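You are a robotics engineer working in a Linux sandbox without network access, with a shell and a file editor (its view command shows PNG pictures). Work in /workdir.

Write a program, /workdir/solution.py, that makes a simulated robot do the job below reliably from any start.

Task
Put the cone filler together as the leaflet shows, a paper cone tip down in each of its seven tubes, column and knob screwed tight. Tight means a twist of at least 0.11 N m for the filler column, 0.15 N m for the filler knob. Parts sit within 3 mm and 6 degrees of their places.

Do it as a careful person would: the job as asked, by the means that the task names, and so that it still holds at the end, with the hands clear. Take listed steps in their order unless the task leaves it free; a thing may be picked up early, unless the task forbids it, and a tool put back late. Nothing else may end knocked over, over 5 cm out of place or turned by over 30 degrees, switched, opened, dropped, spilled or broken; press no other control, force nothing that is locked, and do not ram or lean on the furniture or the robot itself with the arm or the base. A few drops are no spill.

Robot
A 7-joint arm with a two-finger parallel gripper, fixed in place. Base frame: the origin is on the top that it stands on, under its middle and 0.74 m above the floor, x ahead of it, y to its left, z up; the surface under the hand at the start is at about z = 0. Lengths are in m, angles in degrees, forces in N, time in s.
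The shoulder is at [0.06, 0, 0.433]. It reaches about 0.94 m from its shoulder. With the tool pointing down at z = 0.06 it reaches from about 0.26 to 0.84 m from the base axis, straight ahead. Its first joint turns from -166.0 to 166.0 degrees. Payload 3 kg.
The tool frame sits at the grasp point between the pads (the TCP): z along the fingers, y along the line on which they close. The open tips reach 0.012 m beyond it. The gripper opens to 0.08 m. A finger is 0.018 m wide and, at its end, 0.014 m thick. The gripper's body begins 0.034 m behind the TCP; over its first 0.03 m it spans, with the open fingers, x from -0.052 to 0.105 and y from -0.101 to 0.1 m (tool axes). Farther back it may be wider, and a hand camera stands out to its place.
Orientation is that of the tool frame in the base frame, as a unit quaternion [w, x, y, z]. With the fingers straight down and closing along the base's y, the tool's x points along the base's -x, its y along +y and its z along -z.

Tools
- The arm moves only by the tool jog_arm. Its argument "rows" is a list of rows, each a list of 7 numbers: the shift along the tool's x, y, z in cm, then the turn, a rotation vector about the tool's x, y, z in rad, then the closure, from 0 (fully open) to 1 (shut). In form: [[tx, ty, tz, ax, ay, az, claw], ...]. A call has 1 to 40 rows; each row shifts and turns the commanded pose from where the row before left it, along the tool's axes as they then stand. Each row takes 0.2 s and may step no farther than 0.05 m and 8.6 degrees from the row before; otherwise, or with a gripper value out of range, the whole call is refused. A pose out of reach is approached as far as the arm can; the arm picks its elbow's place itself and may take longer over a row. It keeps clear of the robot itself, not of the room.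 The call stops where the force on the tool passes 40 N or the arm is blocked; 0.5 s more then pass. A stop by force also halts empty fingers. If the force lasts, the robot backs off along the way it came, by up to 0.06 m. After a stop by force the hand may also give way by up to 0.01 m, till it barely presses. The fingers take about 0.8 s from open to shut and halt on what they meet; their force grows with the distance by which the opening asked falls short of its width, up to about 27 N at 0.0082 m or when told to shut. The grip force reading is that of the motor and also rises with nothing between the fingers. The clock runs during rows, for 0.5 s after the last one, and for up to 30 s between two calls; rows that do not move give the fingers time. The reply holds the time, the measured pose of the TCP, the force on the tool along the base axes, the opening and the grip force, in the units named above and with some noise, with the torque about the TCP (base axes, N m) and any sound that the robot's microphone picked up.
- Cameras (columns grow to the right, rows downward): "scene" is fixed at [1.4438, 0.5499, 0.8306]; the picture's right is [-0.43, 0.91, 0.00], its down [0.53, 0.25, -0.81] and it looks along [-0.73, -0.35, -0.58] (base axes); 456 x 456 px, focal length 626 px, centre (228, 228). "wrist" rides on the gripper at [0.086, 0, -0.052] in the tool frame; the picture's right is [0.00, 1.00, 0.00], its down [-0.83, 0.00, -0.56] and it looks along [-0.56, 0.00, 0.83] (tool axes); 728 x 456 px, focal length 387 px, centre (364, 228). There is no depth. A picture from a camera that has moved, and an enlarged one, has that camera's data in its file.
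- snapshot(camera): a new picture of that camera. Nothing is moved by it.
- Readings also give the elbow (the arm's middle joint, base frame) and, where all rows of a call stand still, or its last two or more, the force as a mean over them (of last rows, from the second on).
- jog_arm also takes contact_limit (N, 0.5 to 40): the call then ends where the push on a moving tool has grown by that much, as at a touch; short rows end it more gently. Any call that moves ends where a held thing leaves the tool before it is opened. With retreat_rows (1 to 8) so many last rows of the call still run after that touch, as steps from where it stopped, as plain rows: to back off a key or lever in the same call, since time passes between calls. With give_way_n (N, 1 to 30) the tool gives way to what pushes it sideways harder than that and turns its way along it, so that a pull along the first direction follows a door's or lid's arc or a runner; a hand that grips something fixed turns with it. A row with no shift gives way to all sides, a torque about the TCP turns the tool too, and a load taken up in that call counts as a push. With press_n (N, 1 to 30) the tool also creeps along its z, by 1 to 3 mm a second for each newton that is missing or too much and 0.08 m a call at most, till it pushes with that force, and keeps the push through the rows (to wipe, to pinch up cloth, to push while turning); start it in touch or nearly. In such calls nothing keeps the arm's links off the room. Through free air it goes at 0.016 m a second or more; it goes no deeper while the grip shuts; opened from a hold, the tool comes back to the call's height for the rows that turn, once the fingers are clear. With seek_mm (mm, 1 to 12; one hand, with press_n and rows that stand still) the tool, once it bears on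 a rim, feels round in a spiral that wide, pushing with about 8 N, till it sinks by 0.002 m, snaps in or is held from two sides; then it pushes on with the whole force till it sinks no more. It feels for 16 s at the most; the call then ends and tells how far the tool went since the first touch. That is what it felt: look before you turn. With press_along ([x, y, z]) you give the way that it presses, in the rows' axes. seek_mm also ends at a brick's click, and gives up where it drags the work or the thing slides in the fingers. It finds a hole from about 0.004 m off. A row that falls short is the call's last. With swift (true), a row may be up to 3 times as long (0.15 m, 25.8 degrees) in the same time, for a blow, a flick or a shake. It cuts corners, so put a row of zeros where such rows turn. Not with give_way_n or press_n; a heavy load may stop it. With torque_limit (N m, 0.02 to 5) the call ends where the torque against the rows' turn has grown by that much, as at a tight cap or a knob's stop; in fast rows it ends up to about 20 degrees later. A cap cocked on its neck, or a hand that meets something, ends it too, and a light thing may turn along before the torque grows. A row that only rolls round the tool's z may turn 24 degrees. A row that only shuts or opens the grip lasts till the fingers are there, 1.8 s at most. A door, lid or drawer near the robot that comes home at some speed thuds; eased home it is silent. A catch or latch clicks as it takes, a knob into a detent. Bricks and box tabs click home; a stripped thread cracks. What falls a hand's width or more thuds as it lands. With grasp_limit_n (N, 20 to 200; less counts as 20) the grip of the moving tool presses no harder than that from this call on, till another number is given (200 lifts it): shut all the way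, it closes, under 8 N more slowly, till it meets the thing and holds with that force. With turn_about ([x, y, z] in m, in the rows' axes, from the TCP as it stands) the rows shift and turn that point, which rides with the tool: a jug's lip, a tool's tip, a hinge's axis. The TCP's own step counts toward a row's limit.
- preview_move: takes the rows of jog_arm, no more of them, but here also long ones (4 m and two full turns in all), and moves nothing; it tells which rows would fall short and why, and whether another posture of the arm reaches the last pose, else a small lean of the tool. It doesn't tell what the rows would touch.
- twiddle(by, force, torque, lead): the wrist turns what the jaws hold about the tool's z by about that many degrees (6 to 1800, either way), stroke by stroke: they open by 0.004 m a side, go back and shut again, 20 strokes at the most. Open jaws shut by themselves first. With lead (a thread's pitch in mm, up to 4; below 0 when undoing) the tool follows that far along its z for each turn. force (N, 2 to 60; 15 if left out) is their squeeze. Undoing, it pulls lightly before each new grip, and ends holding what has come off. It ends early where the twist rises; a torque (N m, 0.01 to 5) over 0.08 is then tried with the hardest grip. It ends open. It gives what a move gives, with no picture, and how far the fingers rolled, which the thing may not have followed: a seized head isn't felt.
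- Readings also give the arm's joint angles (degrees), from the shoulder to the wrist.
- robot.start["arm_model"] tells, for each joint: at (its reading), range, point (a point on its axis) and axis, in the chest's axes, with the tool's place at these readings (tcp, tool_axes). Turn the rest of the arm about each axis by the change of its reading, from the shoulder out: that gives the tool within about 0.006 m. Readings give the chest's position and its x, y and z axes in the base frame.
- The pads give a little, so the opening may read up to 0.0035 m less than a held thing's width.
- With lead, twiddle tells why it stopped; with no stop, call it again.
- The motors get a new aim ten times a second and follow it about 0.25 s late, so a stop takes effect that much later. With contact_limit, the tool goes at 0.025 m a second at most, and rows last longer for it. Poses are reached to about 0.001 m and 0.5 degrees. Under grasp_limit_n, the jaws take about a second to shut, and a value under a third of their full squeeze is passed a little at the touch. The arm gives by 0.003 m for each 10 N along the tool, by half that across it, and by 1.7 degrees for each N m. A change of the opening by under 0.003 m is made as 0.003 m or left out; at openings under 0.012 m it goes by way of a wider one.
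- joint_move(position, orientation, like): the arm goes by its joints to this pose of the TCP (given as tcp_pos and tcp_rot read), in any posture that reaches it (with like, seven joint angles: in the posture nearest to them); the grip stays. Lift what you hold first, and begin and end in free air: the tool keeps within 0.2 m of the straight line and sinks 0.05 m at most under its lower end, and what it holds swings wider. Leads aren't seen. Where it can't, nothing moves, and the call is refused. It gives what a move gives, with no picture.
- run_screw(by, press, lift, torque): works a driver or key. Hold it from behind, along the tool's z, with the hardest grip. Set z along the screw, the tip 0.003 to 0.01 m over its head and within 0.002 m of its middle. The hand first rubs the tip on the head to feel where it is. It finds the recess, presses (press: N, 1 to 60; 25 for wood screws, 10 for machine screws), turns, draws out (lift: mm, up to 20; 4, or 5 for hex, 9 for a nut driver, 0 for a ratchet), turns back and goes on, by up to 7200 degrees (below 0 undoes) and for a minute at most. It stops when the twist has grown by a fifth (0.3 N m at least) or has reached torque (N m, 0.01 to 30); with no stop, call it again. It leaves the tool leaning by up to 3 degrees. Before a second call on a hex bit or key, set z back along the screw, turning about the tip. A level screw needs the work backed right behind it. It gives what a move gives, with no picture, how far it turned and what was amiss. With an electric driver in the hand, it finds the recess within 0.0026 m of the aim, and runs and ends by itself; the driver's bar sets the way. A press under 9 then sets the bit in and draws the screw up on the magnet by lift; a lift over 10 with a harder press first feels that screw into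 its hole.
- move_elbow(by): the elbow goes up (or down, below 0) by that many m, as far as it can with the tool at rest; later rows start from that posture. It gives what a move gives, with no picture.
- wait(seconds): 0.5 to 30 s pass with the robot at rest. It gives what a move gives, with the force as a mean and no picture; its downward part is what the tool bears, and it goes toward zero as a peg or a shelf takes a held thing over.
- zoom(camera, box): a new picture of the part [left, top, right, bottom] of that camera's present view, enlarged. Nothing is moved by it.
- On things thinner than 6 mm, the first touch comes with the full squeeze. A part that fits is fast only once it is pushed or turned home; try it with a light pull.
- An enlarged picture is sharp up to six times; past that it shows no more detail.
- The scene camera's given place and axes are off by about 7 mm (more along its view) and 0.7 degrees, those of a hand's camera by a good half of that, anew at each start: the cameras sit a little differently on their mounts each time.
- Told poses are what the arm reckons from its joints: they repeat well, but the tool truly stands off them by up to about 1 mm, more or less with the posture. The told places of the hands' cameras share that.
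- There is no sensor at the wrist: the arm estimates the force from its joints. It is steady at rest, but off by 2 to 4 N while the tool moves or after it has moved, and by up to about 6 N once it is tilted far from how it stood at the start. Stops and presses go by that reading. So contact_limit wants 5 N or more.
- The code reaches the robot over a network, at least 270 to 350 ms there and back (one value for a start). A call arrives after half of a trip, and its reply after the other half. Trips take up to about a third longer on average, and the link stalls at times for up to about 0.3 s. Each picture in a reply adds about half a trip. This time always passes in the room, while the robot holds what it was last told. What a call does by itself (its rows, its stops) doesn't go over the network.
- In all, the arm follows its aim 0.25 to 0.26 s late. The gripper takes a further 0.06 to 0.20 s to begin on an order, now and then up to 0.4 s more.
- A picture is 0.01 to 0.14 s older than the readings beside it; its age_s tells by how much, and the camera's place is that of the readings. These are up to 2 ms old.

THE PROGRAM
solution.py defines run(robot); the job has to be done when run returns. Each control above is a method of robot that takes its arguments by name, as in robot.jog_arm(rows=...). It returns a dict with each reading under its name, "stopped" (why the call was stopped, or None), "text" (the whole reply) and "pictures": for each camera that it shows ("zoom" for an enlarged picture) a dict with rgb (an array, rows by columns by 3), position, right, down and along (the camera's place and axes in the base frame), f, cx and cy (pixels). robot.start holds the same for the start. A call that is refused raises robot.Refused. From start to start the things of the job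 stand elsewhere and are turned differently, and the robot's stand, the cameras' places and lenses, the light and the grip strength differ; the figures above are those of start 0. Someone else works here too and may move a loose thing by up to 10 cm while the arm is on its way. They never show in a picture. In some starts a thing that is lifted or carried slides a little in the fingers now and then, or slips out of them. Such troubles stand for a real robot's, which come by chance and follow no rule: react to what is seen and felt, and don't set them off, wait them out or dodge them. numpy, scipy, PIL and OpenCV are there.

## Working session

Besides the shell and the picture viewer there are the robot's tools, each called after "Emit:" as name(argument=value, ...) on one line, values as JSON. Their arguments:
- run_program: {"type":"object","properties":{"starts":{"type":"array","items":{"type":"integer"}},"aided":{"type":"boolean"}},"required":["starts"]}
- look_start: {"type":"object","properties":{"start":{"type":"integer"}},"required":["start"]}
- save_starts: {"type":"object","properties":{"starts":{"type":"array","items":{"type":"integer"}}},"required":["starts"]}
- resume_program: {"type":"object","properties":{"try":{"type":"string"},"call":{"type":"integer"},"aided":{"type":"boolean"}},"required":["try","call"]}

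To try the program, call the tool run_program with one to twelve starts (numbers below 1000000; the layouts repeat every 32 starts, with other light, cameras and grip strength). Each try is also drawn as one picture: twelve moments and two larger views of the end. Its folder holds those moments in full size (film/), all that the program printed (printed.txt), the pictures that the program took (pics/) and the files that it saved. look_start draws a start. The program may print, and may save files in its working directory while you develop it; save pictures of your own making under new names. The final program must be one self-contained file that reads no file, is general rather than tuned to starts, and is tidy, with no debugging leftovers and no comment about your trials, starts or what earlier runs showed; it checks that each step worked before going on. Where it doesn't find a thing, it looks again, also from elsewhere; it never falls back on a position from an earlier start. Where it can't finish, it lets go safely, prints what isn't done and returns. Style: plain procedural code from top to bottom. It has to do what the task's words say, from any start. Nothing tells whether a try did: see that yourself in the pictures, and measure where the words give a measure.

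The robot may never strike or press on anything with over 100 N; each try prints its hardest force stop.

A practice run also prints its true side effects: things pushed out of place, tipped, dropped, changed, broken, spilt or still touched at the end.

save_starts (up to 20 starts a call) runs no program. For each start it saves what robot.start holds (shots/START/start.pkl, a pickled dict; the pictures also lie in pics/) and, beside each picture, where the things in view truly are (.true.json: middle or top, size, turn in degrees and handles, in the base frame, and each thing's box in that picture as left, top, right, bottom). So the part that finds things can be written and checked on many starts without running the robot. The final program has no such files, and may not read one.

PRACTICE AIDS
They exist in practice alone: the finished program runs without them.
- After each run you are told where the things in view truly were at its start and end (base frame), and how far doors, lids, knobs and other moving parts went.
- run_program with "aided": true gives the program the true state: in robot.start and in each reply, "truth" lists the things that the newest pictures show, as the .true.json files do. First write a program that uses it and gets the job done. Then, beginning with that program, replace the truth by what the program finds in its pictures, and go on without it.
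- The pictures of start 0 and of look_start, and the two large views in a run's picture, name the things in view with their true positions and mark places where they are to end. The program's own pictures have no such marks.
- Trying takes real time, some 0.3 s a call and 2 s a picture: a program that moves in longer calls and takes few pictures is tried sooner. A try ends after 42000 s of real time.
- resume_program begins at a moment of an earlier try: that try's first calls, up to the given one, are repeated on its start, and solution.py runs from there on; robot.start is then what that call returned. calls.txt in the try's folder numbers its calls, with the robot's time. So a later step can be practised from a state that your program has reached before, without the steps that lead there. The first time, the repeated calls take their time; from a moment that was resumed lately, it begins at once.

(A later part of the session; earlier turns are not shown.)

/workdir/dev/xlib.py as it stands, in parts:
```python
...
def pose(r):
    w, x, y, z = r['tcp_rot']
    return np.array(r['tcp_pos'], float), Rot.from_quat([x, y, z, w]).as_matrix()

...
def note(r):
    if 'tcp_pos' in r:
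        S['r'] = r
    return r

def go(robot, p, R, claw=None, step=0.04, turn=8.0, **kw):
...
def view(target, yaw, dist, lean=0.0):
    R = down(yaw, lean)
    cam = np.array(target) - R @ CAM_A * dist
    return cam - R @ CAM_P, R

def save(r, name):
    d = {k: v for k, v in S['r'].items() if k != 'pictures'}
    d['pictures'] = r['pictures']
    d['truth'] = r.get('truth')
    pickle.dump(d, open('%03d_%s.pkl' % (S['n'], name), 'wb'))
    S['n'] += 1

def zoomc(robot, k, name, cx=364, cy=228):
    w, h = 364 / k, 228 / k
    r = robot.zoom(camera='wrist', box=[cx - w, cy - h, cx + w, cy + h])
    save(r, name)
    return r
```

Emit:
run_program(starts=[3], aided=true)

```text
start 3: the program ran to its end; ended at 23 s after 17 calls; force stops 0; side effects: none; picture: runs/004_start3/film.png
truly, at the start (base frame, m): filler base middle [0.451, -0.028, 0.017], turned 56.0 degrees; guide disc middle [0.235, 0.085, 0.011], turned -85.0 degrees; cone tube middle [0.177, -0.152, 0.059], turned 27.0 degrees; paper cone middle [0.661, -0.146, 0.061], turned 3.0 degrees; cone tube middle [0.215, -0.132, 0.059], turned 27.0 degrees; paper cone middle [0.703, -0.144, 0.061], turned 3.0 degrees; cone tube middle [0.252, -0.113, 0.059], turned 27.0 degrees; paper cone middle [0.745, -0.142, 0.061], turned 3.0 degrees; cone tube middle [0.289, -0.094, 0.059], turned 27.0 degrees; paper cone middle [0.787, -0.139, 0.061], turned 3.0 degrees; cone tube middle [0.173, -0.097, 0.059], turned 27.0 degrees; paper cone middle [0.679, -0.095, 0.061], turned 3.0 degrees; cone tube middle [0.21, -0.078, 0.059], turned 27.0 degrees; paper cone middle [0.721, -0.093, 0.061], turned 3.0 degrees; cone tube middle [0.248, -0.059, 0.059], turned 27.0 degrees; paper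 cone middle [0.763, -0.091, 0.061], turned 3.0 degrees
truly, at the end (base frame, m): filler base middle [0.451, -0.028, 0.017], turned 56.0 degrees; guide disc middle [0.235, 0.085, 0.011], turned -85.0 degrees; cone tube middle [0.177, -0.152, 0.059], turned 27.0 degrees; paper cone middle [0.661, -0.146, 0.061], turned 3.0 degrees; cone tube middle [0.215, -0.132, 0.059], turned 27.0 degrees; paper cone middle [0.703, -0.144, 0.061], turned 3.0 degrees; cone tube middle [0.252, -0.113, 0.059], turned 27.0 degrees; paper cone middle [0.745, -0.142, 0.061], turned 3.0 degrees; cone tube middle [0.289, -0.094, 0.059], turned 27.0 degrees; paper cone middle [0.787, -0.139, 0.061], turned 3.0 degrees; cone tube middle [0.173, -0.097, 0.059], turned 27.0 degrees; paper cone middle [0.679, -0.095, 0.061], turned 3.0 degrees; cone tube middle [0.21, -0.078, 0.059], turned 27.0 degrees; paper cone middle [0.721, -0.093, 0.061], turned 3.0 degrees; cone tube middle [0.248, -0.059, 0.059], turned 27.0 degrees; paper cone middle [0.763, -0.091, 0.061], turned 3.0 degrees
 degrees; no clear posture reaches the last pose from here)', 'would fall short': 'row 1 (row 1: the arm is stretched; short by 0.193 m and 0.0 degrees; no clear posture reaches the last pose from here)', 'truth': [{'name': 'filler base', 'centre': [0.451, -0.028, 0.017], 'size': [0.15, 0.15, 0.034], 'yaw': 56.0, 'tilt': 0, 'foot_top_z': [0.0, 0.034]}, {'name': 'guide disc', 'centre': [0.235, 0.085, 0.011], 'size': [0.121, 0.124, 0.022], 'yaw': -85.0, 'tilt': 0, 'foot_top_z': [0.0, 0.022]}, {'name': 'cone tube', 'centre': [0.177, -0.152, 0.059], 'size': [0.019, 0.019, 0.105], 'yaw': 27.0, 'tilt': 0, 'foot_top_z': [0.006, 0.111]}, {'name': 'paper cone', 'centre': [0.661, -0.146, 0.061], 'size': [0.012, 0.012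, 0.109], 'yaw': 3.0, 'tilt': 0, 'foot_top_z': [0.006, 0.115]}, {'name': 'cone tube', 'centre': [0.215, -0.132, 0.059], 'size': [0.019, 0.019, 0.105], 'yaw': 27.0, 'tilt': 0, 'foot_top_z': [0.006, 0.111]}, {'name': 'paper cone', 'centre': [0.703, -0.144, 0.061], 'size': [0.012, 0.012, 0.109], 'yaw': 3.0, 'tilt': 0, 'foot_top_z': [0.006, 0.115]}, {'name': 'cone tube', 'centre': [0.252, -0.113, 0.059], 'size': [0.019, 0.019, 0.105], 'yaw': 27.0, 'tilt': 0, 'foot_top_z': [0.006, 0.111]}, {'name': 'paper cone', 'centre': [0.745, -0.142, 0.061], 'size': [0.012, 0.012, 0.109], 'yaw': 3.0, 'tilt': 0, 'foot_top_z': [0.006, 0.115]}, {'name': 'cone tube', 'centre': [0.289, -0.094, 0.059], 'size': [0.019, 0.019, 0.105], 'yaw': 27.0, 'tilt': 0, 'foot_top_z': [0.006, 0.111]}, {'name': 'paper cone', 'centre': [0.787, -0.139, 0.061], 'size': [0.012, 0.012, 0.109], 'yaw': 3.0, 'tilt': 0, 'foot_top_z': [0.006, 0.115]}, {'name': 'cone tube', 'centre': [0.173, -0.097, 0.059], 'size': [0.019, 0.019, 0.105], 'yaw': 27.0, 'tilt': 0, 'foot_top_z': [0.006, 0.111]}, {'name': 'paper cone', 'centre': [0.679, -0.095, 0.061], 'size': [0.012, 0.012, 0.109], 'yaw': 3.0, 'tilt': 0, 'foot_top_z': [0.006, 0.115]}, {'name': 'cone tube', 'centre': [0.21, -0.078, 0.059], 'size': [0.019, 0.019, 0.105], 'yaw': 27.0, 'tilt': 0, 'foot_top_z': [0.006, 0.111]}, {'name': 'paper cone', 'centre': [0.721, -0.093, 0.061], 'size': [0.012, 0.012, 0.109], 'yaw': 3.0, 'tilt': 0, 'foot_top_z': [0.006, 0.115]}, {'name': 'cone tube', 'centre': [0.248, -0.059, 0.059], 'size': [0.019, 0.019, 0.105], 'yaw': 27.0, 'tilt': 0, 'foot_top_z': [0.006, 0.111]}, {'name': 'paper cone', 'centre': [0.763, -0.091, 0.061], 'size': [0.012, 0.012, 0.109], 'yaw': 3.0, 'tilt': 0, 'foot_top_z': [0.006, 0.115]}], 'pictures': {}}
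```

```bash
cd /workdir; cut -c1-420 runs/004_start3/printed.txt; ls runs/004_start3; cat > dev/mont.py <<'E'
import sys, pickle, glob
from PIL import Image
def load(f):
    if f.endswith('.pkl'):
        d=pickle.load(open(f,'rb')); return Image.fromarray(list(d['pictures'].values())[0]['rgb'])
    return Image.open(f).convert('RGB')
a=sys.argv[1:]
cols=int(a[0]); sc=float(a[1]); ims=[load(f) for f in a[2:]]
ims=[i.resize((int(i.width*sc),int(i.height*sc)),Image.LANCZOS) if sc!=1 else i for i in ims]
w=max(i.width for i in ims);h=max(i.height for i in ims)
M=Image.new('RGB',(w*cols,h*((len(ims)+cols-1)//cols)))
for k,i in enumerate(ims): M.paste(i,(w*(k%cols),h*(k//cols)))
M.save('/workdir/tmp/m.png'); print(M.size)
E
python3 dev/mont.py 2 1 runs/004_start3/00[0234]*.pkl
```

```text
go [0.5029 0.1207 0.4286] err mm [-0.5  0.4  0.1] deg [ 0.   -0.    0.11] F [0.8, -1.2, -0.9] M [0.22, 0.08, -0.09] w 0.0799 0.0 None [12.5, -15.1, 2.6, 135.6, 0.9, 59.4, 14.6] t 1.5
dict_keys(['stopped', 'text', 'clock', 'tcp_pos', 'tcp_rot', 'contact_force', 'moment', 'gripper_width', 'finger_force', 'joint angles', 'elbow', "joints allow a turn about the tool's z of", 'chest position', 'chest axes', 'truth', 'pictures']) clock: 1.5
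tcp_pos: [0.5024, 0.1211, 0.4287]
tcp_rot: [0.0, 0.0, 1.0, 0.001]
contact_force: [0.8, -1.2, -0.9]
moment: [0.22, 0.08, -0.09]
gripper_width: 0.0799
finger_force: 0.0
joint angles: [12.5, -15.1, 2.6, 135.6, 0.9, 59.4, 14.6]
elbow: [0.0569, 0.0031, 0.7601]
joints allow a turn about the tool's z of: [110.0, -230.0]
chest position: [0.0, -0.0003, 0.4331]
chest axes: [[1.0, 0.0, 0.0], [0.0, 1.0, 0.0], [0.0, 0.0, 1.0]] dict_keys([])
go [ 0.4906 -0.028   0.4788] err mm [-0.2 -0.1 -0.1] deg [ 0.11 -0.06 -0.03] F [1.0, -1.5, 3.1] M [0.16, 0.05, -0.24] w 0.0799 0.1 None [4.6, 0.3, -7.6, 109.0, -1.5, 104.6, -2.9] t 3.3
dict_keys(['stopped', 'text', 'taken', 'truth', 'pictures']) taken
go [ 0.368  -0.028   0.2159] err mm [ 0.7 -0.3  0.6] deg [-0.23  0.11 -0.23] F [-0.7, 0.2, -0.1] M [0.16, 0.06, 0.13] w 0.0799 0.0 None [1.9, -11.5, -8.8, 172.2, -5.8, 19.4, -0.9] t 6.7
go [ 0.4095 -0.0998  0.2159] err mm [-0.3  0.3 -1. ] deg [0.26 0.02 0.41] F [0.0, -0.9, -0.1] M [0.14, 0.07, -0.03] w 0.0799 0.1 None [7.1, -3.6, -24.0, 162.8, -3.5, 20.7, -74.0] t 9.6
go [ 0.4925 -0.0998  0.2159] err mm [ 0.3 -1.3  0.1] deg [ 0.11  0.2  -0.  ] F [-1.5, 0.1, -0.2] M [-0.07, -0.15, -0.02] w 0.0799 0.0 None [6.7, 7.4, -18.9, 148.0, 5.8, 25.3, -137.3] t 12.5
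go [0.4095 0.0438 0.2159] err mm [ 0.3  1.2 -0.2] deg [-0.03 -0.51 -0.26] F [-0.9, -2.5, -0.3] M [0.25, -0.13, 0.03] w 0.0799 0.1 None [16.0, -5.1, -9.3, 165.1, -2.9, 19.4, 69.7] t 18.4
go [0.4794 0.05   0.2159] err mm [ 0.3 -0.6 -0.2] deg [-0.2   0.28 -0.27] F [-1.1, -0.8, -0.7] M [0.06, -0.02, -0.03] w 0.0799 0.0 None [15.5, 4.4, -8.5, 152.0, 1.3, 23.9, 116.1] t 21.2
2.20 times; it has an f, cx and cy of its own (456, 728, 3)
2.28 times; it has an f, cx and cy of its own (456, 728, 3)
11.40 times; it has an f, cx and cy of its own {'position': array([0.5105, 0.1319, 0.2666]), 'right': array([ 0.9382, -0.346 , -0.0033]), 'down': array([-0.2838, -0.775 ,  0.5647]), 'along': array([-0.198 , -0.5289, -0.8253]), 'f': 4408.6, 'cx': 859.9, 'cy': 1456.9, 'age_s': 0.039} (456, 728, 3)
{'stopped': None, 'text': 'would fall short: row 1 (row 1: the arm is stretched; short by 0.193 m and 0.0 degrees; no clear posture reaches the last pose from here)', 'would fall short': 'row 1 (row 1: the arm is stretched; short by 0.193 m and 0.0 degrees; no clear posture reaches the last pose from here)', 'truth': [{'name': 'filler base', 'centre': [0.451, -0.028, 0.017], 'size': [0.15, 0.15, 0.034], 'yaw': 56.0, 
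000_over.pkl
001_scene.pkl
002_base.pkl
003_base.pkl
004_base.pkl
005_base.pkl
006_base.pkl
calls.txt
film
film.png
pics
printed.txt
solution.py
(1456, 912)
```

View /workdir/tmp/m.png

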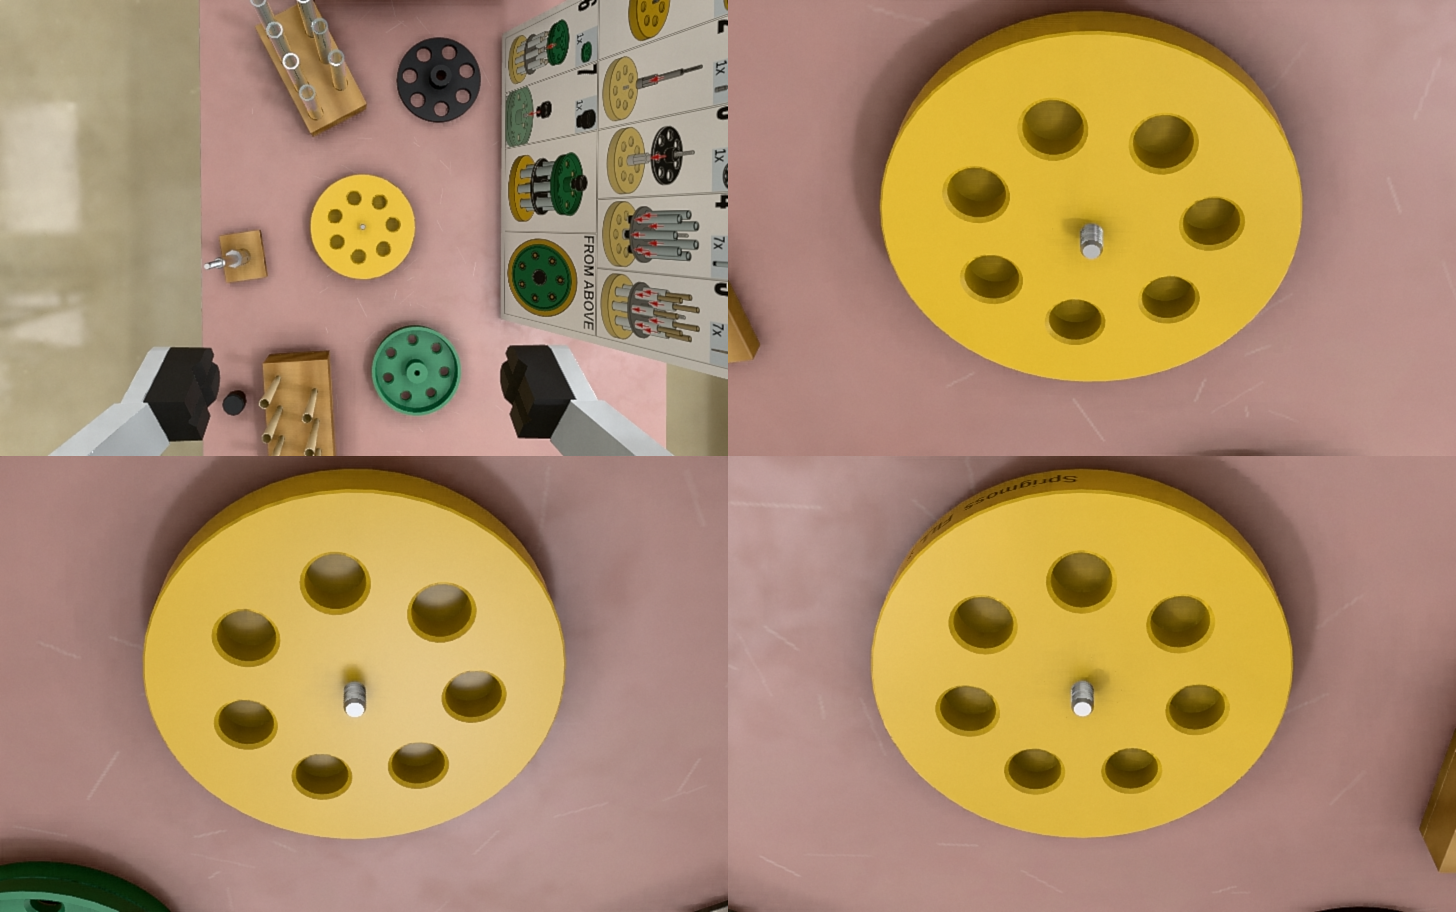

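```bash
cd /workdir; python3 -c "
import pickle,numpy as np
p=pickle.load(open('runs/004_start3/000_over.pkl','rb'))['pictures']['wrist']
def bp(u,v,z):
    d=p['along']+p['right']*(u-p['cx'])/p['f']+p['down']*(v-p['cy'])/p['f']
    return np.round(p['position']+d*(z-p['position'][2])/d[2],3)
print('col',bp(243,256,0.01),'knob',bp(234,403,0.02),'dish',bp(416,371,0.026),'base',bp(362,227,.02),'leaf',bp(501,318,0),bp(502,36,0))
"
cat > dev/x2.py <<'E'
def run(robot):
    note(robot.start)
    p, R = pose(robot.start)
    r = go(robot, p + [0, 0, 0.1], R)
    for k in range(3):
        r = note(robot.jog_arm(rows=[[0] * 7] * 2)); print('zero', r['tcp_pos'], r['tcp_rot'], r['contact_force'])
    for k in range(4):
        r = note(robot.jog_arm(rows=[[0.03, 0, 0, 0, 0, 0, 0]])); print('tiny', r['tcp_pos'], r['tcp_rot'], r['contact_force'])
    for k in range(3):
        go(robot, p + [0, 0, 0.05], R)
    for name, b, k, yaws, d in [('base', [0.451, -0.028, 0.02], 2.2, (0, 90, -90, 180), 0.32),
                          ('dish', [0.656, 0.048, 0.02], 2.6, (0, 60, -60), 0.3),
                          ('knob', [0.70, -0.21, 0.015], 6, (-20, 60, -100), 0.3),
                          ('cones', [0.723, -0.121, 0.09], 2, (0, 60, -60), 0.27),
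                          ('col', [0.492, -0.197, 0.07], 3, (-20, 60, 150), 0.28),
                          ('tubes', [0.223, -0.104, 0.08], 2, (180, 120), 0.28),
                          ('disc', [0.235, 0.085, 0.01], 2.8, (180, 130), 0.33)]:
        for yaw in yaws:
            if name == 'tubes' and yaw == 180: yaw = 165
            go(robot, *view(b, yaw, d))
            zoomc(robot, k, name)
E
cat dev/xlib.py dev/x2.py > solution.py
```

```text
col [ 0.491 -0.201  0.01 ] knob [ 0.7   -0.211  0.02 ] dish [0.652 0.047 0.026] base [ 0.45  -0.029  0.02 ] leaf [0.584 0.176 0.   ] [0.169 0.177 0.   ]
```

Emit:
run_program(starts=[3])

```text
start 3: the program ran to its end; ended at 86 s after 51 calls; force stops 0; side effects: none; picture: runs/005_start3/film.png
truly, at the start (base frame, m): filler base middle [0.451, -0.028, 0.017], turned 56.0 degrees; guide disc middle [0.235, 0.085, 0.011], turned -85.0 degrees; cone tube middle [0.177, -0.152, 0.059], turned 27.0 degrees; paper cone middle [0.661, -0.146, 0.061], turned 3.0 degrees; cone tube middle [0.215, -0.132, 0.059], turned 27.0 degrees; paper cone middle [0.703, -0.144, 0.061], turned 3.0 degrees; cone tube middle [0.252, -0.113, 0.059], turned 27.0 degrees; paper cone middle [0.745, -0.142, 0.061], turned 3.0 degrees; cone tube middle [0.289, -0.094, 0.059], turned 27.0 degrees; paper cone middle [0.787, -0.139, 0.061], turned 3.0 degrees; cone tube middle [0.173, -0.097, 0.059], turned 27.0 degrees; paper cone middle [0.679, -0.095, 0.061], turned 3.0 degrees; cone tube middle [0.21, -0.078, 0.059], turned 27.0 degrees; paper cone middle [0.721, -0.093, 0.061], turned 3.0 degrees; cone tube middle [0.248, -0.059, 0.059], turned 27.0 degrees; paper cone middle [0.763, -0.091, 0.061],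 turned 3.0 degrees
truly, at the end (base frame, m): filler base middle [0.451, -0.028, 0.017], turned 56.0 degrees; guide disc middle [0.235, 0.085, 0.011], turned -85.0 degrees; cone tube middle [0.177, -0.152, 0.059], turned 27.0 degrees; paper cone middle [0.661, -0.146, 0.061], turned 3.0 degrees; cone tube middle [0.215, -0.132, 0.059], turned 27.0 degrees; paper cone middle [0.703, -0.144, 0.061], turned 3.0 degrees; cone tube middle [0.252, -0.113, 0.059], turned 27.0 degrees; paper cone middle [0.745, -0.142, 0.061], turned 3.0 degrees; cone tube middle [0.289, -0.094, 0.059], turned 27.0 degrees; paper cone middle [0.787, -0.139, 0.061], turned 3.0 degrees; cone tube middle [0.173, -0.097, 0.059], turned 27.0 degrees; paper cone middle [0.679, -0.095, 0.061], turned 3.0 degrees; cone tube middle [0.21, -0.078, 0.059], turned 27.0 degrees; paper cone middle [0.721, -0.093, 0.061], turned 3.0 degrees; cone tube middle [0.248, -0.059, 0.059], turned 27.0 degrees; paper cone middle [0.763, -0.091, 0.061], turned 3.0 degrees
1816  0.2109] err mm [ 1.4  0.  -1. ] deg [ 0.45 -0.08  0.42] F [-2.2, -2.2, 1.3] M [0.38, -0.05, 0.04] w 0.0799 0.2 None [102.1, -53.6, -114.7, 113.6, -60.4, 56.8, 38.1] t 46.2
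go [ 0.6585 -0.2818  0.2109] err mm [1.  0.  1.3] deg [-0.26 -0.02 -0.1 ] F [-2.6, -0.6, 0.9] M [0.07, -0.23, -0.06] w 0.0799 0.0 None [102.1, -65.9, -111.6, 96.4, -66.7, 67.8, -50.8] t 50.3
go [ 0.7144 -0.1283  0.2109] err mm [-0.1  0.3  0.5] deg [-0.06  0.25 -0.23] F [0.1, -1.1, -1.1] M [0.18, -0.08, -0.05] w 0.0799 0.0 None [124.8, -53.4, -126.4, 96.6, -50.2, 57.4, 117.0] t 55.6
go [ 0.6569 -0.121   0.2611] err mm [-0.5 -0.9 -0.8] deg [ 0.11 -0.23  0.11] F [0.3, -1.5, -0.3] M [0.34, 0.08, -0.07] w 0.0799 0.1 None [106.4, -54.9, -107.6, 110.0, -59.7, 64.3, 23.7] t 59.5
go [ 0.69   -0.1782  0.2611] err mm [ 0.   0.4 -0.8] deg [ 0.14  0.21 -0.1 ] F [-1.0, -0.4, 0.1] M [0.06, -0.09, 0.03] w 0.0799 0.0 None [108.1, -63.8, -106.0, 98.1, -64.8, 72.3, -41.5] t 62.5
go [ 0.69   -0.0638  0.2611] err mm [-0.3 -0.1 -0.3] deg [-0.47 -0.13  0.1 ] F [-2.6, -3.3, 0.5] M [0.34, -0.4, -0.02] w 0.0799 0.2 None [120.1, -49.0, -116.3, 105.1, -51.6, 60.5, 84.6] t 66.8
go [ 0.4246 -0.1725  0.2494] err mm [-0.   0.4 -0.6] deg [ 0.03 -0.47  0.42] F [0.1, 0.0, 1.2] M [0.15, 0.12, 0.02] w 0.0799 0.0 None [56.1, -45.1, -88.5, 150.5, -62.9, 52.4, 37.6] t 69.7
go [ 0.4562 -0.2591  0.2494] err mm [-0.6 -0.1 -0.5] deg [ 0.48  0.54 -0.25] F [-1.0, -1.1, 1.7] M [0.17, -0.05, -0.02] w 0.0799 0.1 None [61.7, -58.3, -94.4, 136.2, -69.0, 65.3, -47.9] t 73.0
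go [ 0.5541 -0.2328  0.2494] err mm [ 0.1 -0.1  0.6] deg [-0.12 -0.44  0.09] F [-1.7, -2.8, 1.8] M [0.24, -0.33, -0.03] w 0.0799 0.0 None [79.9, -68.2, -96.0, 122.3, -74.3, 73.4, -131.3] t 76.8
go [ 0.2923 -0.1226  0.2594] err mm [ 9.7 -4.  -0.7] deg [-0.2   0.26 -0.87] F [0.6, -1.7, 0.4] M [0.31, 0.04, -0.02] w 0.0799 0.0 None [17.9, -48.5, -62.8, 173.7, -58.4, 51.8, -153.2] t 80.6
go [ 0.2588 -0.1661  0.2594] err mm [41.8 38.8 -0.2] deg [-0.14  0.22 43.09] F [-0.3, -2.1, 1.6] M [0.34, -0.04, -0.01] w 0.0799 0.0 None [17.7, -49.3, -63.2, 173.8, -59.0, 52.5, -152.2] t 82.1
go [0.3349 0.085  0.2307] err mm [ -34.2 -212.3   28.5] deg [ -0.23   0.12 -16.91] F [-0.3, -2.1, 1.6] M [0.34, -0.03, -0.01] w 0.0799 0.0 None [17.8, -49.3, -63.2, 173.8, -59.0, 52.5, -152.2] t 83.7
go [0.2992 0.0085 0.2307] err mm [   1.5 -135.8   28.5] deg [-0.16  0.2  33.09] F [-0.3, -2.1, 1.7] M [0.34, -0.03, -0.01] w 0.0799 0.0 None [17.8, -49.3, -63.2, 173.8, -59.0, 52.5, -152.2] t 85.2
```

```bash
cd /workdir; cut -c1-220 runs/005_start3/printed.txt | head -24; ls runs/005_start3/*.pkl | xargs -n1 basename | tr '\n' ' '; python3 dev/mont.py 3 0.85 runs/005_start3/0{04,07,08,10,11,13,14,15,16}*.pkl
```

```text
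go [0.5029 0.1207 0.4286] err mm [-0.5  0.4  0.1] deg [ 0.   -0.    0.11] F [0.8, -1.2, -0.9] M [0.22, 0.08, -0.09] w 0.0799 0.0 None [12.5, -15.1, 2.6, 135.6, 0.9, 59.4, 14.6] t 1.5
zero [0.5024, 0.1212, 0.4284] [0.0, 0.0, 1.0, 0.001] [0.9, -1.2, -0.9]
zero [0.5024, 0.1212, 0.4284] [0.0, 0.0, 1.0, 0.001] [0.8, -1.3, -0.8]
zero [0.5024, 0.1212, 0.4284] [0.0, 0.0, 1.0, 0.001] [0.6, -1.2, -0.7]
tiny [0.5024, 0.1212, 0.4284] [0.0, 0.0, 1.0, 0.001] [0.7, -1.2, -0.8]
tiny [0.5024, 0.1212, 0.4284] [0.0, 0.0, 1.0, 0.001] [0.7, -1.2, -0.9]
tiny [0.5024, 0.1212, 0.4284] [0.0, 0.0, 1.0, 0.001] [0.8, -1.2, -0.9]
tiny [0.5024, 0.1212, 0.4284] [0.0, 0.0, 1.0, 0.001] [0.8, -1.2, -0.9]
go [0.5029 0.1207 0.3786] err mm [-0.8 -0.5  0.1] deg [0. 0. 0.] F [-0.4, -1.7, 1.2] M [0.28, -0.07, 0.04] w 0.0799 0.3 None [12.3, -11.5, 2.8, 139.8, 0.8, 51.7, 14.6] t 10.5
go [0.5029 0.1207 0.3786] err mm [0.5 0.3 0.1] deg [ 0.   -0.    0.11] F [0.0, -2.8, 0.4] M [0.35, 0.01, 0.04] w 0.0799 0.2 None [12.4, -11.3, 2.8, 139.6, 0.8, 51.7, 14.7] t 11.6
go [0.5029 0.1207 0.3786] err mm [-0.1  0.6  0. ] deg [ 0.   -0.    0.11] F [-1.5, -2.1, 1.1] M [0.31, -0.15, 0.01] w 0.0799 0.1 None [12.4, -11.4, 2.8, 139.7, 0.8, 51.6, 14.7] t 12.6
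go [ 0.3568 -0.028   0.2324] err mm [-1.6  0.1 -0.3] deg [ 0.    0.   -0.11] F [-0.6, -1.9, 2.4] M [0.32, -0.02, 0.07] w 0.0799 0.0 None [18.7, -19.9, -32.0, 173.8, -24.9, 25.4, 11.0] t 15.5
go [ 0.451  -0.1222  0.2324] err mm [ 0.3 -0.4  0.4] deg [0.   0.16 0.08] F [0.3, -1.1, 0.4] M [0.15, 0.17, 0.06] w 0.0799 0.1 None [44.0, -0.7, -61.7, 154.5, -1.6, 26.0, -106.3] t 19.2
go [0.451  0.0662 0.2324] err mm [0.3 0.5 0.2] deg [ 0.08 -0.08 -0.49] F [-0.1, -2.8, 0.4] M [0.42, -0.07, 0.05] w 0.0799 0.0 None [92.4, -71.5, -90.3, 149.7, -80.7, 73.8, -208.7] t 26.0
go [ 0.5452 -0.028   0.2324] err mm [-0.3  0.8 -0.1] deg [-0.23  0.11  0.  ] F [-1.5, -2.4, -0.9] M [0.3, -0.09, 0.03] w 0.0799 0.1 None [94.0, -67.1, -95.4, 133.7, -76.6, 70.8, -135.7] t 29.9
go [0.573  0.048  0.2159] err mm [0.3 0.  0.9] deg [ 0.23 -0.23  0.  ] F [-0.2, -0.8, 1.3] M [0.14, 0.02, -0.01] w 0.0799 0.0 None [112.1, -50.0, -107.1, 129.3, -64.1, 54.1, 46.8] t 35.8
go [ 0.6145 -0.0238  0.2159] err mm [0.1 0.1 0. ] deg [0.1  0.06 0.26] F [-0.7, -1.2, 0.6] M [0.13, 0.06, 0.02] w 0.0799 0.1 None [108.1, -59.7, -105.7, 120.7, -69.1, 62.6, -21.0] t 38.7
go [0.6145 0.1198 0.2159] err mm [ 0.3 -0.3 -0.8] deg [-0.26  0.02 -0.51] F [-2.0, -3.0, 0.3] M [0.34, -0.24, -0.08] w 0.0799 0.0 None [130.9, -46.8, -116.2, 119.4, -56.3, 52.1, 108.5] t 43.3
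go [ 0.622  -0.1816  0.2109] err mm [ 1.4  0.  -1. ] deg [ 0.45 -0.08  0.42] F [-2.2, -2.2, 1.3] M [0.38, -0.05, 0.04] w 0.0799 0.2 None [102.1, -53.6, -114.7, 113.6, -60.4, 56.8, 38.1] t 46.2
go [ 0.6585 -0.2818  0.2109] err mm [1.  0.  1.3] deg [-0.26 -0.02 -0.1 ] F [-2.6, -0.6, 0.9] M [0.07, -0.23, -0.06] w 0.0799 0.0 None [102.1, -65.9, -111.6, 96.4, -66.7, 67.8, -50.8] t 50.3
go [ 0.7144 -0.1283  0.2109] err mm [-0.1  0.3  0.5] deg [-0.06  0.25 -0.23] F [0.1, -1.1, -1.1] M [0.18, -0.08, -0.05] w 0.0799 0.0 None [124.8, -53.4, -126.4, 96.6, -50.2, 57.4, 117.0] t 55.6
go [ 0.6569 -0.121   0.2611] err mm [-0.5 -0.9 -0.8] deg [ 0.11 -0.23  0.11] F [0.3, -1.5, -0.3] M [0.34, 0.08, -0.07] w 0.0799 0.1 None [106.4, -54.9, -107.6, 110.0, -59.7, 64.3, 23.7] t 59.5
go [ 0.69   -0.1782  0.2611] err mm [ 0.   0.4 -0.8] deg [ 0.14  0.21 -0.1 ] F [-1.0, -0.4, 0.1] M [0.06, -0.09, 0.03] w 0.0799 0.0 None [108.1, -63.8, -106.0, 98.1, -64.8, 72.3, -41.5] t 62.5
go [ 0.69   -0.0638  0.2611] err mm [-0.3 -0.1 -0.3] deg [-0.47 -0.13  0.1 ] F [-2.6, -3.3, 0.5] M [0.34, -0.4, -0.02] w 0.0799 0.2 None [120.1, -49.0, -116.3, 105.1, -51.6, 60.5, 84.6] t 66.8
000_base.pkl 001_base.pkl 002_base.pkl 003_base.pkl 004_dish.pkl 005_dish.pkl 006_dish.pkl 007_knob.pkl 008_knob.pkl 009_knob.pkl 010_cones.pkl 011_cones.pkl 012_cones.pkl 013_col.pkl 014_col.pkl 015_col.pkl 016_tubes.pkl 017_tubes.pkl 018_disc.pkl 019_disc.pkl (1854, 1161)
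```

View /workdir/tmp/m.png

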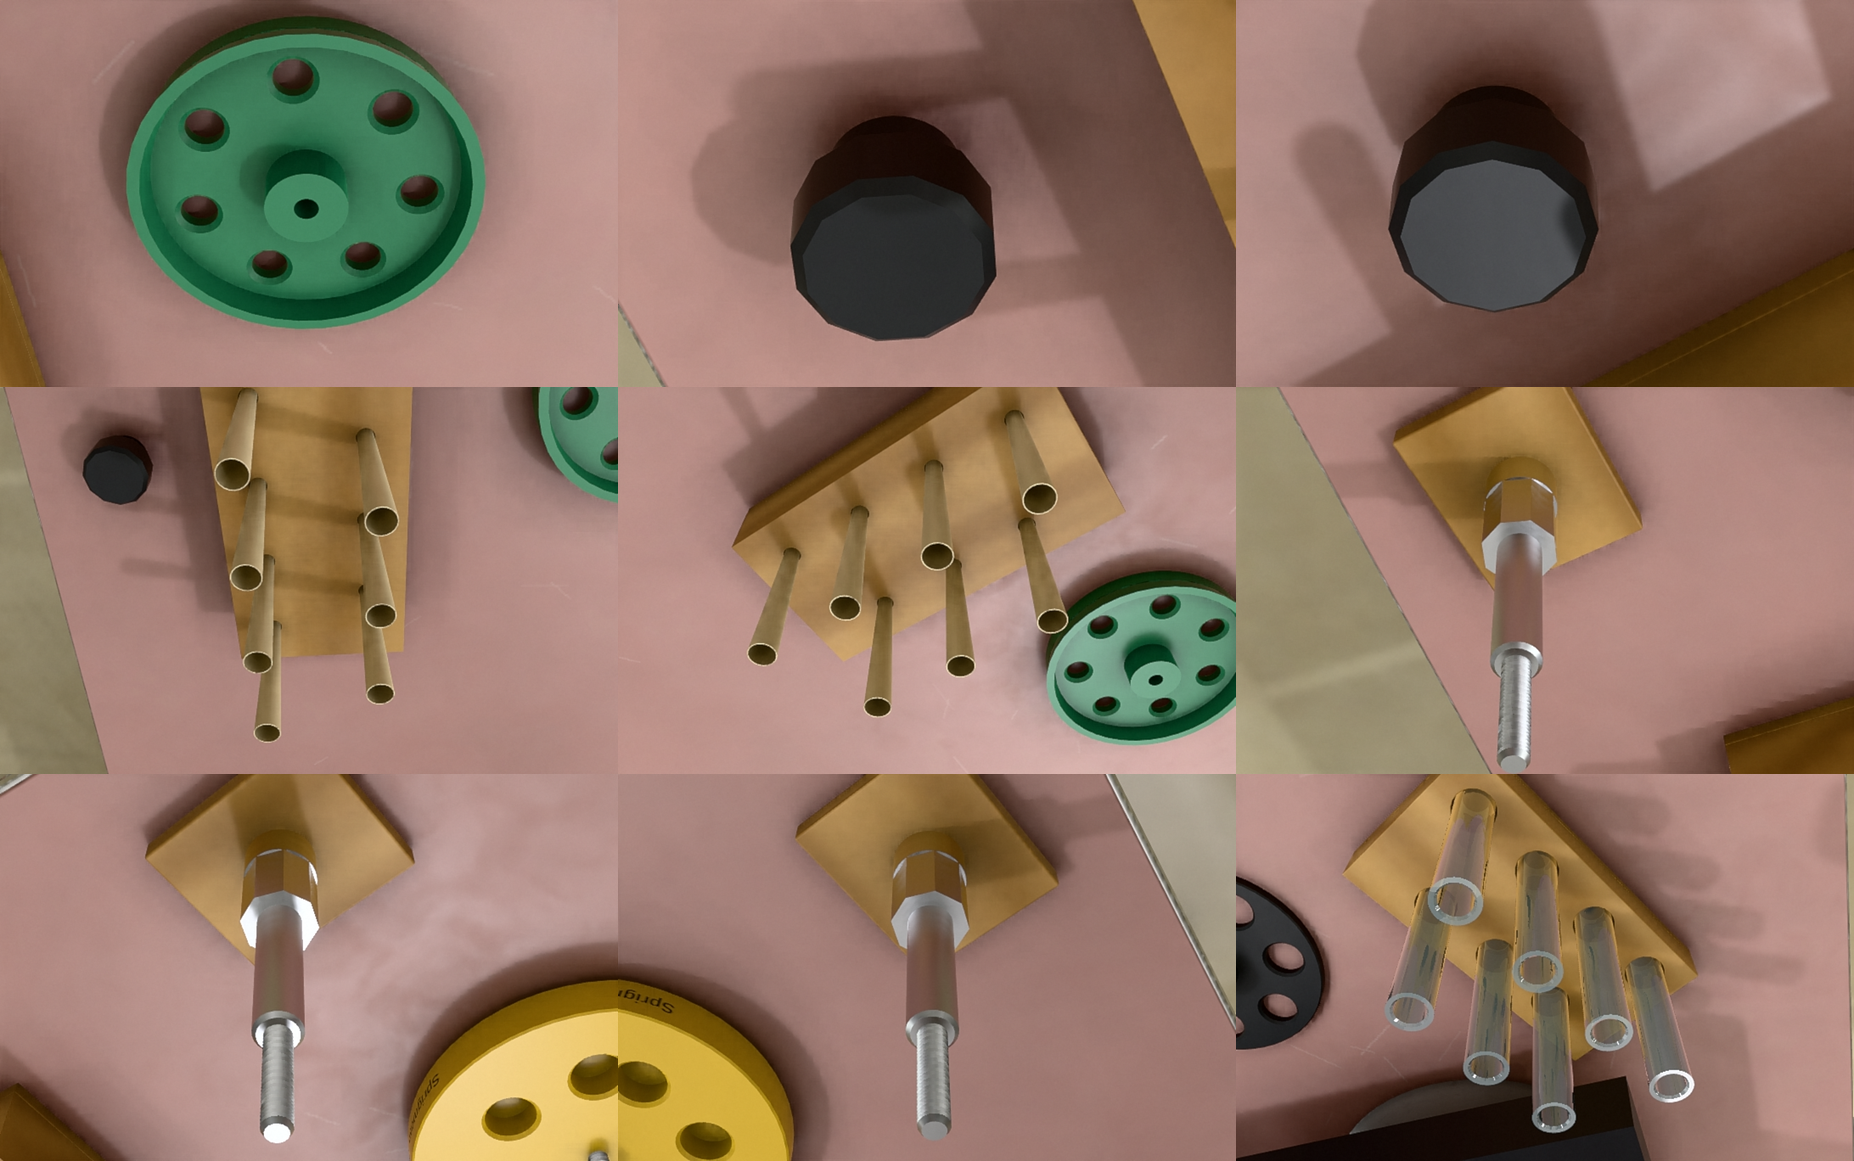

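```bash
cd /workdir; cat > dev/geo.py <<'E'
import pickle, glob, numpy as np, cv2
from scipy.spatial.transform import Rotation as Rot
from scipy.optimize import least_squares
from scipy import ndimage
def load(f):
    d=pickle.load(open(f,'rb')); p=dict(list(d['pictures'].values())[0]); p['d']=d
    p['R']=np.array([p['right'],p['down'],p['along']]).T
    p['g']=cv2.GaussianBlur(np.sqrt(p['rgb'].astype(np.float32)+4),(0,0),0.8)
    return p
def cam(p,he):
    return p['position']+p['R']@he[:3], p['R']@Rot.from_rotvec(he[3:6]).as_matrix()
def proj(p,he,X):
    c,R=cam(p,he); Y=(np.asarray(X)-c)@R
    return Y[...,:2]/Y[...,2:]*p['f']+[p['cx']-.5,p['cy']-.5]
def bp(p,he,uv,z):
    c,R=cam(p,he); d=R@np.array([(uv[0]+.5-p['cx'])/p['f'],(uv[1]+.5-p['cy'])/p['f'],1]); return c+d*(z-c[2])/d[2]
def circ(x,y,z,r,n=48,a0=0,a1=2*np.pi):
    a=np.linspace(a0,a1,n,endpoint=False); return np.stack([x+r*np.cos(a),y+r*np.sin(a),z+0*a],1), np.stack([-np.sin(a),np.cos(a),0*a],1)
def edges(p,he,X,T,L,pol=0):
    u=proj(p,he,X); t=proj(p,he,X+T*1e-4)-u; t/=np.linalg.norm(t,axis=1)[:,None]; n=np.stack([t[:,1],-t[:,0]],1)
    s=np.arange(-L-1,L+1.01,0.5)
    P=(u[:,None]+n[:,None]*s[None,:,None]).astype(np.float32)
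    v=cv2.remap(p['g'],P[...,0],P[...,1],cv2.INTER_CUBIC,borderMode=cv2.BORDER_REPLICATE)
    g=np.linalg.norm(v[:,2:]-v[:,:-2],axis=2); s=s[1:-1]
    pk=(g[:,1:-1]>=g[:,:-2])&(g[:,1:-1]>g[:,2:])
    sc=np.where(pk,g[:,1:-1]*np.exp(-.5*(s[1:-1]/L*1.3)**2),0); k=sc.argmax(1)+1; i=np.arange(len(k))
    a,b,c=g[i,k-1],g[i,k],g[i,k+1]; off=s[k]+.25*(a-c)/np.minimum(a-2*b+c,-1e-6)
    H,W=p['g'].shape[:2]
    ok=(sc.max(1)>0.12)&(u[:,0]>3)&(u[:,0]<W-4)&(u[:,1]>3)&(u[:,1]<H-4)
    return u+n*off[:,None],n,ok
def fit(pics,model,x0,he,free_he=False,Ls=(8,5,3,2,1.5,1.5),verbose=True):
    x=np.array(x0,float); nx=len(x); he=np.array(he,float)
    for L in Ls:
        E=[edges(p,he,*model(x,i),L) for i,p in enumerate(pics)]
        def res(v):
            h=v[nx:] if free_he else he
            return np.concatenate([((proj(p,h,model(v[:nx],i)[0])-e)*n).sum(1)[ok] for i,(p,(e,n,ok)) in enumerate(zip(pics,E))])
        s=least_squares(res,np.r_[x,he] if free_he else x,loss='cauchy',f_scale=max(L/4,.4),x_scale=1e-3)
        x=s.x[:nx]
        if free_he: he=s.x[nx:]
    if verbose: print('med res',np.median(abs(s.fun)).round(3),'n',len(s.fun),'x',np.round(x*1000,2),'he',np.round(he[:3]*1000,2),np.round(np.degrees(he[3:]),3))
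    return x,he
def cat(l): return np.vstack([a for a,b in l]),np.vstack([b for a,b in l])
def draw(p,he,X,sc=2):
    im=cv2.resize(p['rgb'],None,fx=sc,fy=sc,interpolation=cv2.INTER_CUBIC)
    for u in proj(p,he,X): cv2.circle(im,(int((u[0]+.5)*sc),int((u[1]+.5)*sc)),1,(255,0,255),-1)
    return im
def show(ims,cols=2):
    from PIL import Image
    w=max(i.shape[1] for i in ims);h=max(i.shape[0] for i in ims)
    M=Image.new('RGB',(w*cols,h*((len(ims)+cols-1)//cols)))
    for k,i in enumerate(ims): M.paste(Image.fromarray(i),(w*(k%cols),h*(k//cols)))
    M.save('/workdir/tmp/m.png')
E
cat > dev/g1.py <<'E'
from geo import *
pics=[load(f) for f in sorted(glob.glob('/workdir/runs/004_start3/*base.pkl')+glob.glob('/workdir/runs/005_start3/*base.pkl'))]
he=np.zeros(6)
p=pics[0]
for uv in [(1054-728,129),(1163-728,143),(1212-728,221),(1170-728,298),(1075-728,321),(992-728,278),(978-728,192)]:
    q=bp(p,he,uv,0.02)[:2]-[0.451,-0.028]; print(q,np.hypot(*q),np.degrees(np.arctan2(q[1],q[0]))%(360/7))
def model(x,i):
    return cat([circ(x[0]+x[4]*np.cos(a),x[1]+x[4]*np.sin(a),x[2],x[5],32) for a in x[3]+np.arange(7)*2*np.pi/7]+[circ(x[0],x[1],x[2],x[6],100)])
x,he=fit(pics,model,[0.451,-0.028,0.02,np.radians(56),0.044,0.0115,0.074],he,True,Ls=(12,10,8,5,3,2,1.5,1.5))
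for p in pics:
    y,_=fit([p],lambda v,i:model(np.r_[v,x[4:]],i),x[:4],he,Ls=(3,2,1.5,1.5),verbose=False); print(np.round((y-x[:4])*1000,2))
np.save('/workdir/tmp/he3.npy',he)
show([draw(pics[k],he,model(x,0)[0],1) for k in (0,7)])
E
cd dev; python3 g1.py
```

```text
[-0.03897185 -0.01239206] 0.040894600337928466 43.353624109891854
[-0.03364177  0.0234045 ] 0.040982185291173666 42.31661536568316
[-0.00267183  0.04183635] 0.04192157601830098 42.22559086741887
[0.03174921 0.02872289] 0.04281374438699744 42.13502218059447
[ 0.04279589 -0.00688492] 0.04334616336333578 42.28925150983946
[ 0.02210931 -0.03699809] 0.043100815626084206 43.71883126177089
[-0.0149394  -0.03915706] 0.04191015432563501 43.402600353277506
med res 0.48 n 2092 x [452.15 -25.48  16.16 813.33  43.29   8.52  75.87] he [-2.29 -3.44 -5.99] [-0.273  0.963 -0.646]
[-0.09 -0.11  0.15 -3.25]
[-0.23 -0.15  0.16 -7.73]
[ 0.02 -0.19  0.17 -4.57]
[ 0.08 -0.2  -0.12 -1.65]
[-0.02 -0.31 -0.64 -6.87]
[ 0.1  -0.   -0.01 -2.91]
[-0.56 -0.03 -0.12 -2.62]
[-0.04  0.16 -0.43 -5.31]
[-0.2   0.08 -0.09 -0.55]
```

View /workdir/tmp/m.png

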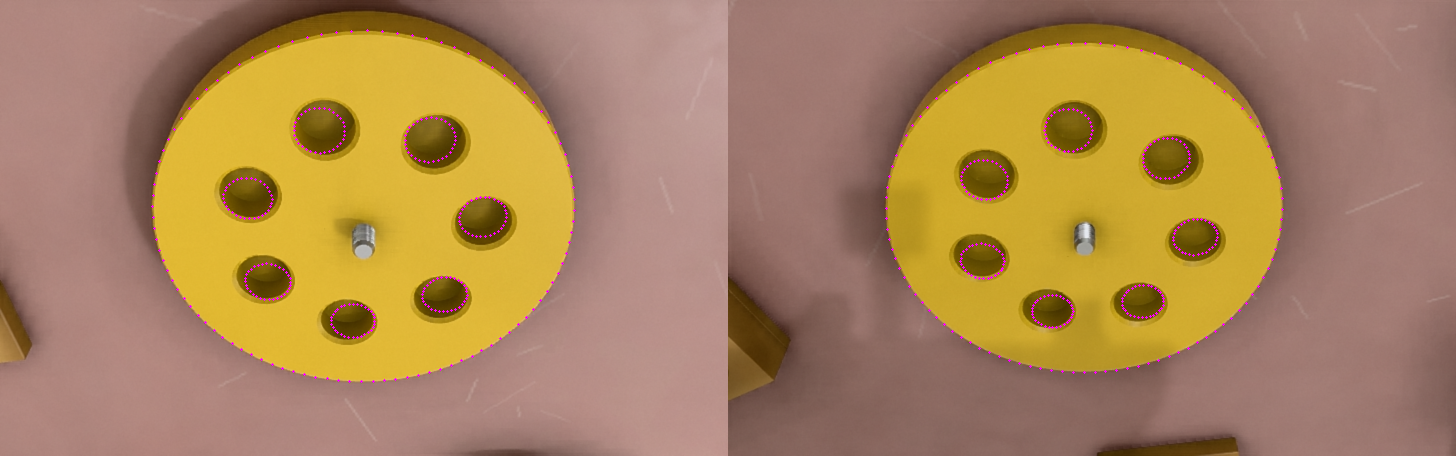

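```bash
cd /workdir/dev; sed -i 's/np.radians(56),0.044,0.0115,0.074/np.radians(42.7),0.042,0.011,0.074/; s/Ls=(12,10,8,5,3,2,1.5,1.5)/Ls=(8,6,4,3,2,1.5,1.5)/' g1.py; python3 g1.py | tail -10
cat > g2.py <<'E'
from geo import *
he=np.load('/workdir/tmp/he3.npy')
L=lambda n:[load(f) for f in sorted(glob.glob(f'/workdir/runs/005_start3/*{n}.pkl'))]
def tri(pics,uvs):
    s=least_squares(lambda X:np.concatenate([proj(p,he,X)-uv for p,uv in zip(pics,uvs)]),[.5,0,0.05]); return np.round(s.x,4),np.round(s.fun,1)
k=1/0.85
col=L('col')
print('col top',tri(col,[((1514-1236)*k,(765-387)*k),(277*k,(1132-774)*k),((934-618)*k,(1130-774)*k)]))
kn=L('knob'); print('knob',tri(kn[:2],[((894-618)*k,266*k),((1494-1236)*k,234*k)]))
show([p['rgb'] for p in L('dish')[1:]+[kn[2],L('cones')[2]]])
E
python3 g2.py
```

```text
med res 0.349 n 2895 x [452.1  -25.55  10.8  762.28  43.5   10.29  75.98] he [-2.12 -6.22 -2.01] [-0.283  0.921 -0.629]
[-0.09 -0.14  0.19 -0.59]
[-0.18 -0.13  0.18  0.11]
[ 0.12 -0.19  0.27  0.33]
[ 0.06 -0.14 -0.02 -0.3 ]
[ 0.04 -0.04 -0.31 -0.28]
[ 0.1  -0.01  0.08 -0.11]
[-0.42 -0.03 -0.1   0.26]
[-0.07  0.33 -0.2   1.07]
[-0.05  0.11  0.05  2.39]
col top (array([ 0.4951, -0.2016,  0.1318]), array([ 0.6, -0. , -0.4, -0.4,  0.3,  0.4]))
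knob (array([ 0.7066, -0.2112,  0.0162]), array([ 0.2,  0.3,  0.2, -0.3]))
```

View /workdir/tmp/m.png

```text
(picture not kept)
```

```bash
cd /workdir/dev; cat > g3.py <<'E'
from geo import *
pics=[load(f) for f in sorted(glob.glob('/workdir/runs/004_start3/*base.pkl')+glob.glob('/workdir/runs/005_start3/*base.pkl'))]
def holes(p):
    g=p['rgb'].astype(float); y=(g[...,0]+g[...,1])/2
    yel=(g[...,1]-g[...,2]>0.25*g[...,1])
    lab,n=ndimage.label(yel); m=ndimage.binary_fill_holes(lab==lab[228+60,364+50]) if lab[288,414] else None
    top=cv2.morphologyEx(y.astype(np.float32),cv2.MORPH_CLOSE,cv2.getStructuringElement(cv2.MORPH_ELLIPSE,(91,91)))
    d=(y<0.88*top)
    lab,n=ndimage.label(d); out=[]
    for k in range(1,n+1):
        mk=ndimage.binary_fill_holes(lab==k)
        if 1200<mk.sum()<4500:
            c=max(cv2.findContours(mk.astype(np.uint8),cv2.RETR_EXTERNAL,cv2.CHAIN_APPROX_NONE)[0],key=len)
            e=cv2.fitEllipse(c)
            if abs(mk.sum()/(np.pi/4*(e[1][0]+1)*(e[1][1]+1))-1)<.04: out.append(e)
    return out
obs=[]
for p in pics:
    E=holes(p); o=[]
    for e in E:
        q=bp(p,np.zeros(6),e[0],0.02)[:2]-[0.451,-0.028]
        if 0.035<np.hypot(*q)<0.05: o.append((round((np.degrees(np.arctan2(q[1],q[0]))-43)/(360/7)),e[0],e[1][1]+1))
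    obs.append(o); print(len(o),end=' ')
def res(v,idx):
    out=[]
    for i in idx:
        for k,uv,w in obs[i]:
            a=v[3]+k*2*np.pi/7; out+=list(proj(pics[i],v[5:],[v[0]+v[4]*np.cos(a),v[1]+v[4]*np.sin(a),v[2]])-uv)
    return np.array(out)
for idx in (range(5),range(5,9),range(9)):
  for z in (0.02,):
    s=least_squares(lambda v:np.r_[res(v,idx),(v[2]-z)*1e5],[.451,-.028,.02,.75,.042,0,0,0,0,0,0],x_scale=1e-3)
    print(np.round(s.x[:5]*1000,2),np.round(s.x[5:8]*1000,2),np.round(np.degrees(s.x[8:]),2),s.fun.std())
print(np.round(s.fun[:-1].reshape(-1,2)[::3],1).tolist())
E
python3 g3.py
```

```text
7 7 7 7 6 7 7 6 7 [452.35 -25.42  20.   749.94  41.47] [ 0.26 -2.07  6.36] [-0.41  0.47 -0.01] 0.5642643637233942
[451.99 -25.53  20.   829.07  30.32] [-10.72  -0.55  91.54] [-0.34  3.22 -3.64] 0.6715082573435146
[452.28 -25.26  20.   761.01  42.11] [-1.96 -2.3   2.07] [-0.44  0.9  -0.49] 0.7289700619721959
[[0.6, -0.6], [1.2, -0.7], [0.7, -0.2], [-0.0, 0.6], [-0.2, 0.3], [-0.0, -0.4], [-0.4, 0.0], [0.6, -1.5], [0.2, -0.2], [0.2, -0.1], [-1.1, 0.5], [-0.6, 1.2], [0.2, -0.4], [0.7, -0.8], [-1.3, 0.2], [-1.3, -0.2], [0.0, 0.8], [-0.4, 1.3], [0.9, 0.1], [0.9, -0.7], [1.2, -0.0]]
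```

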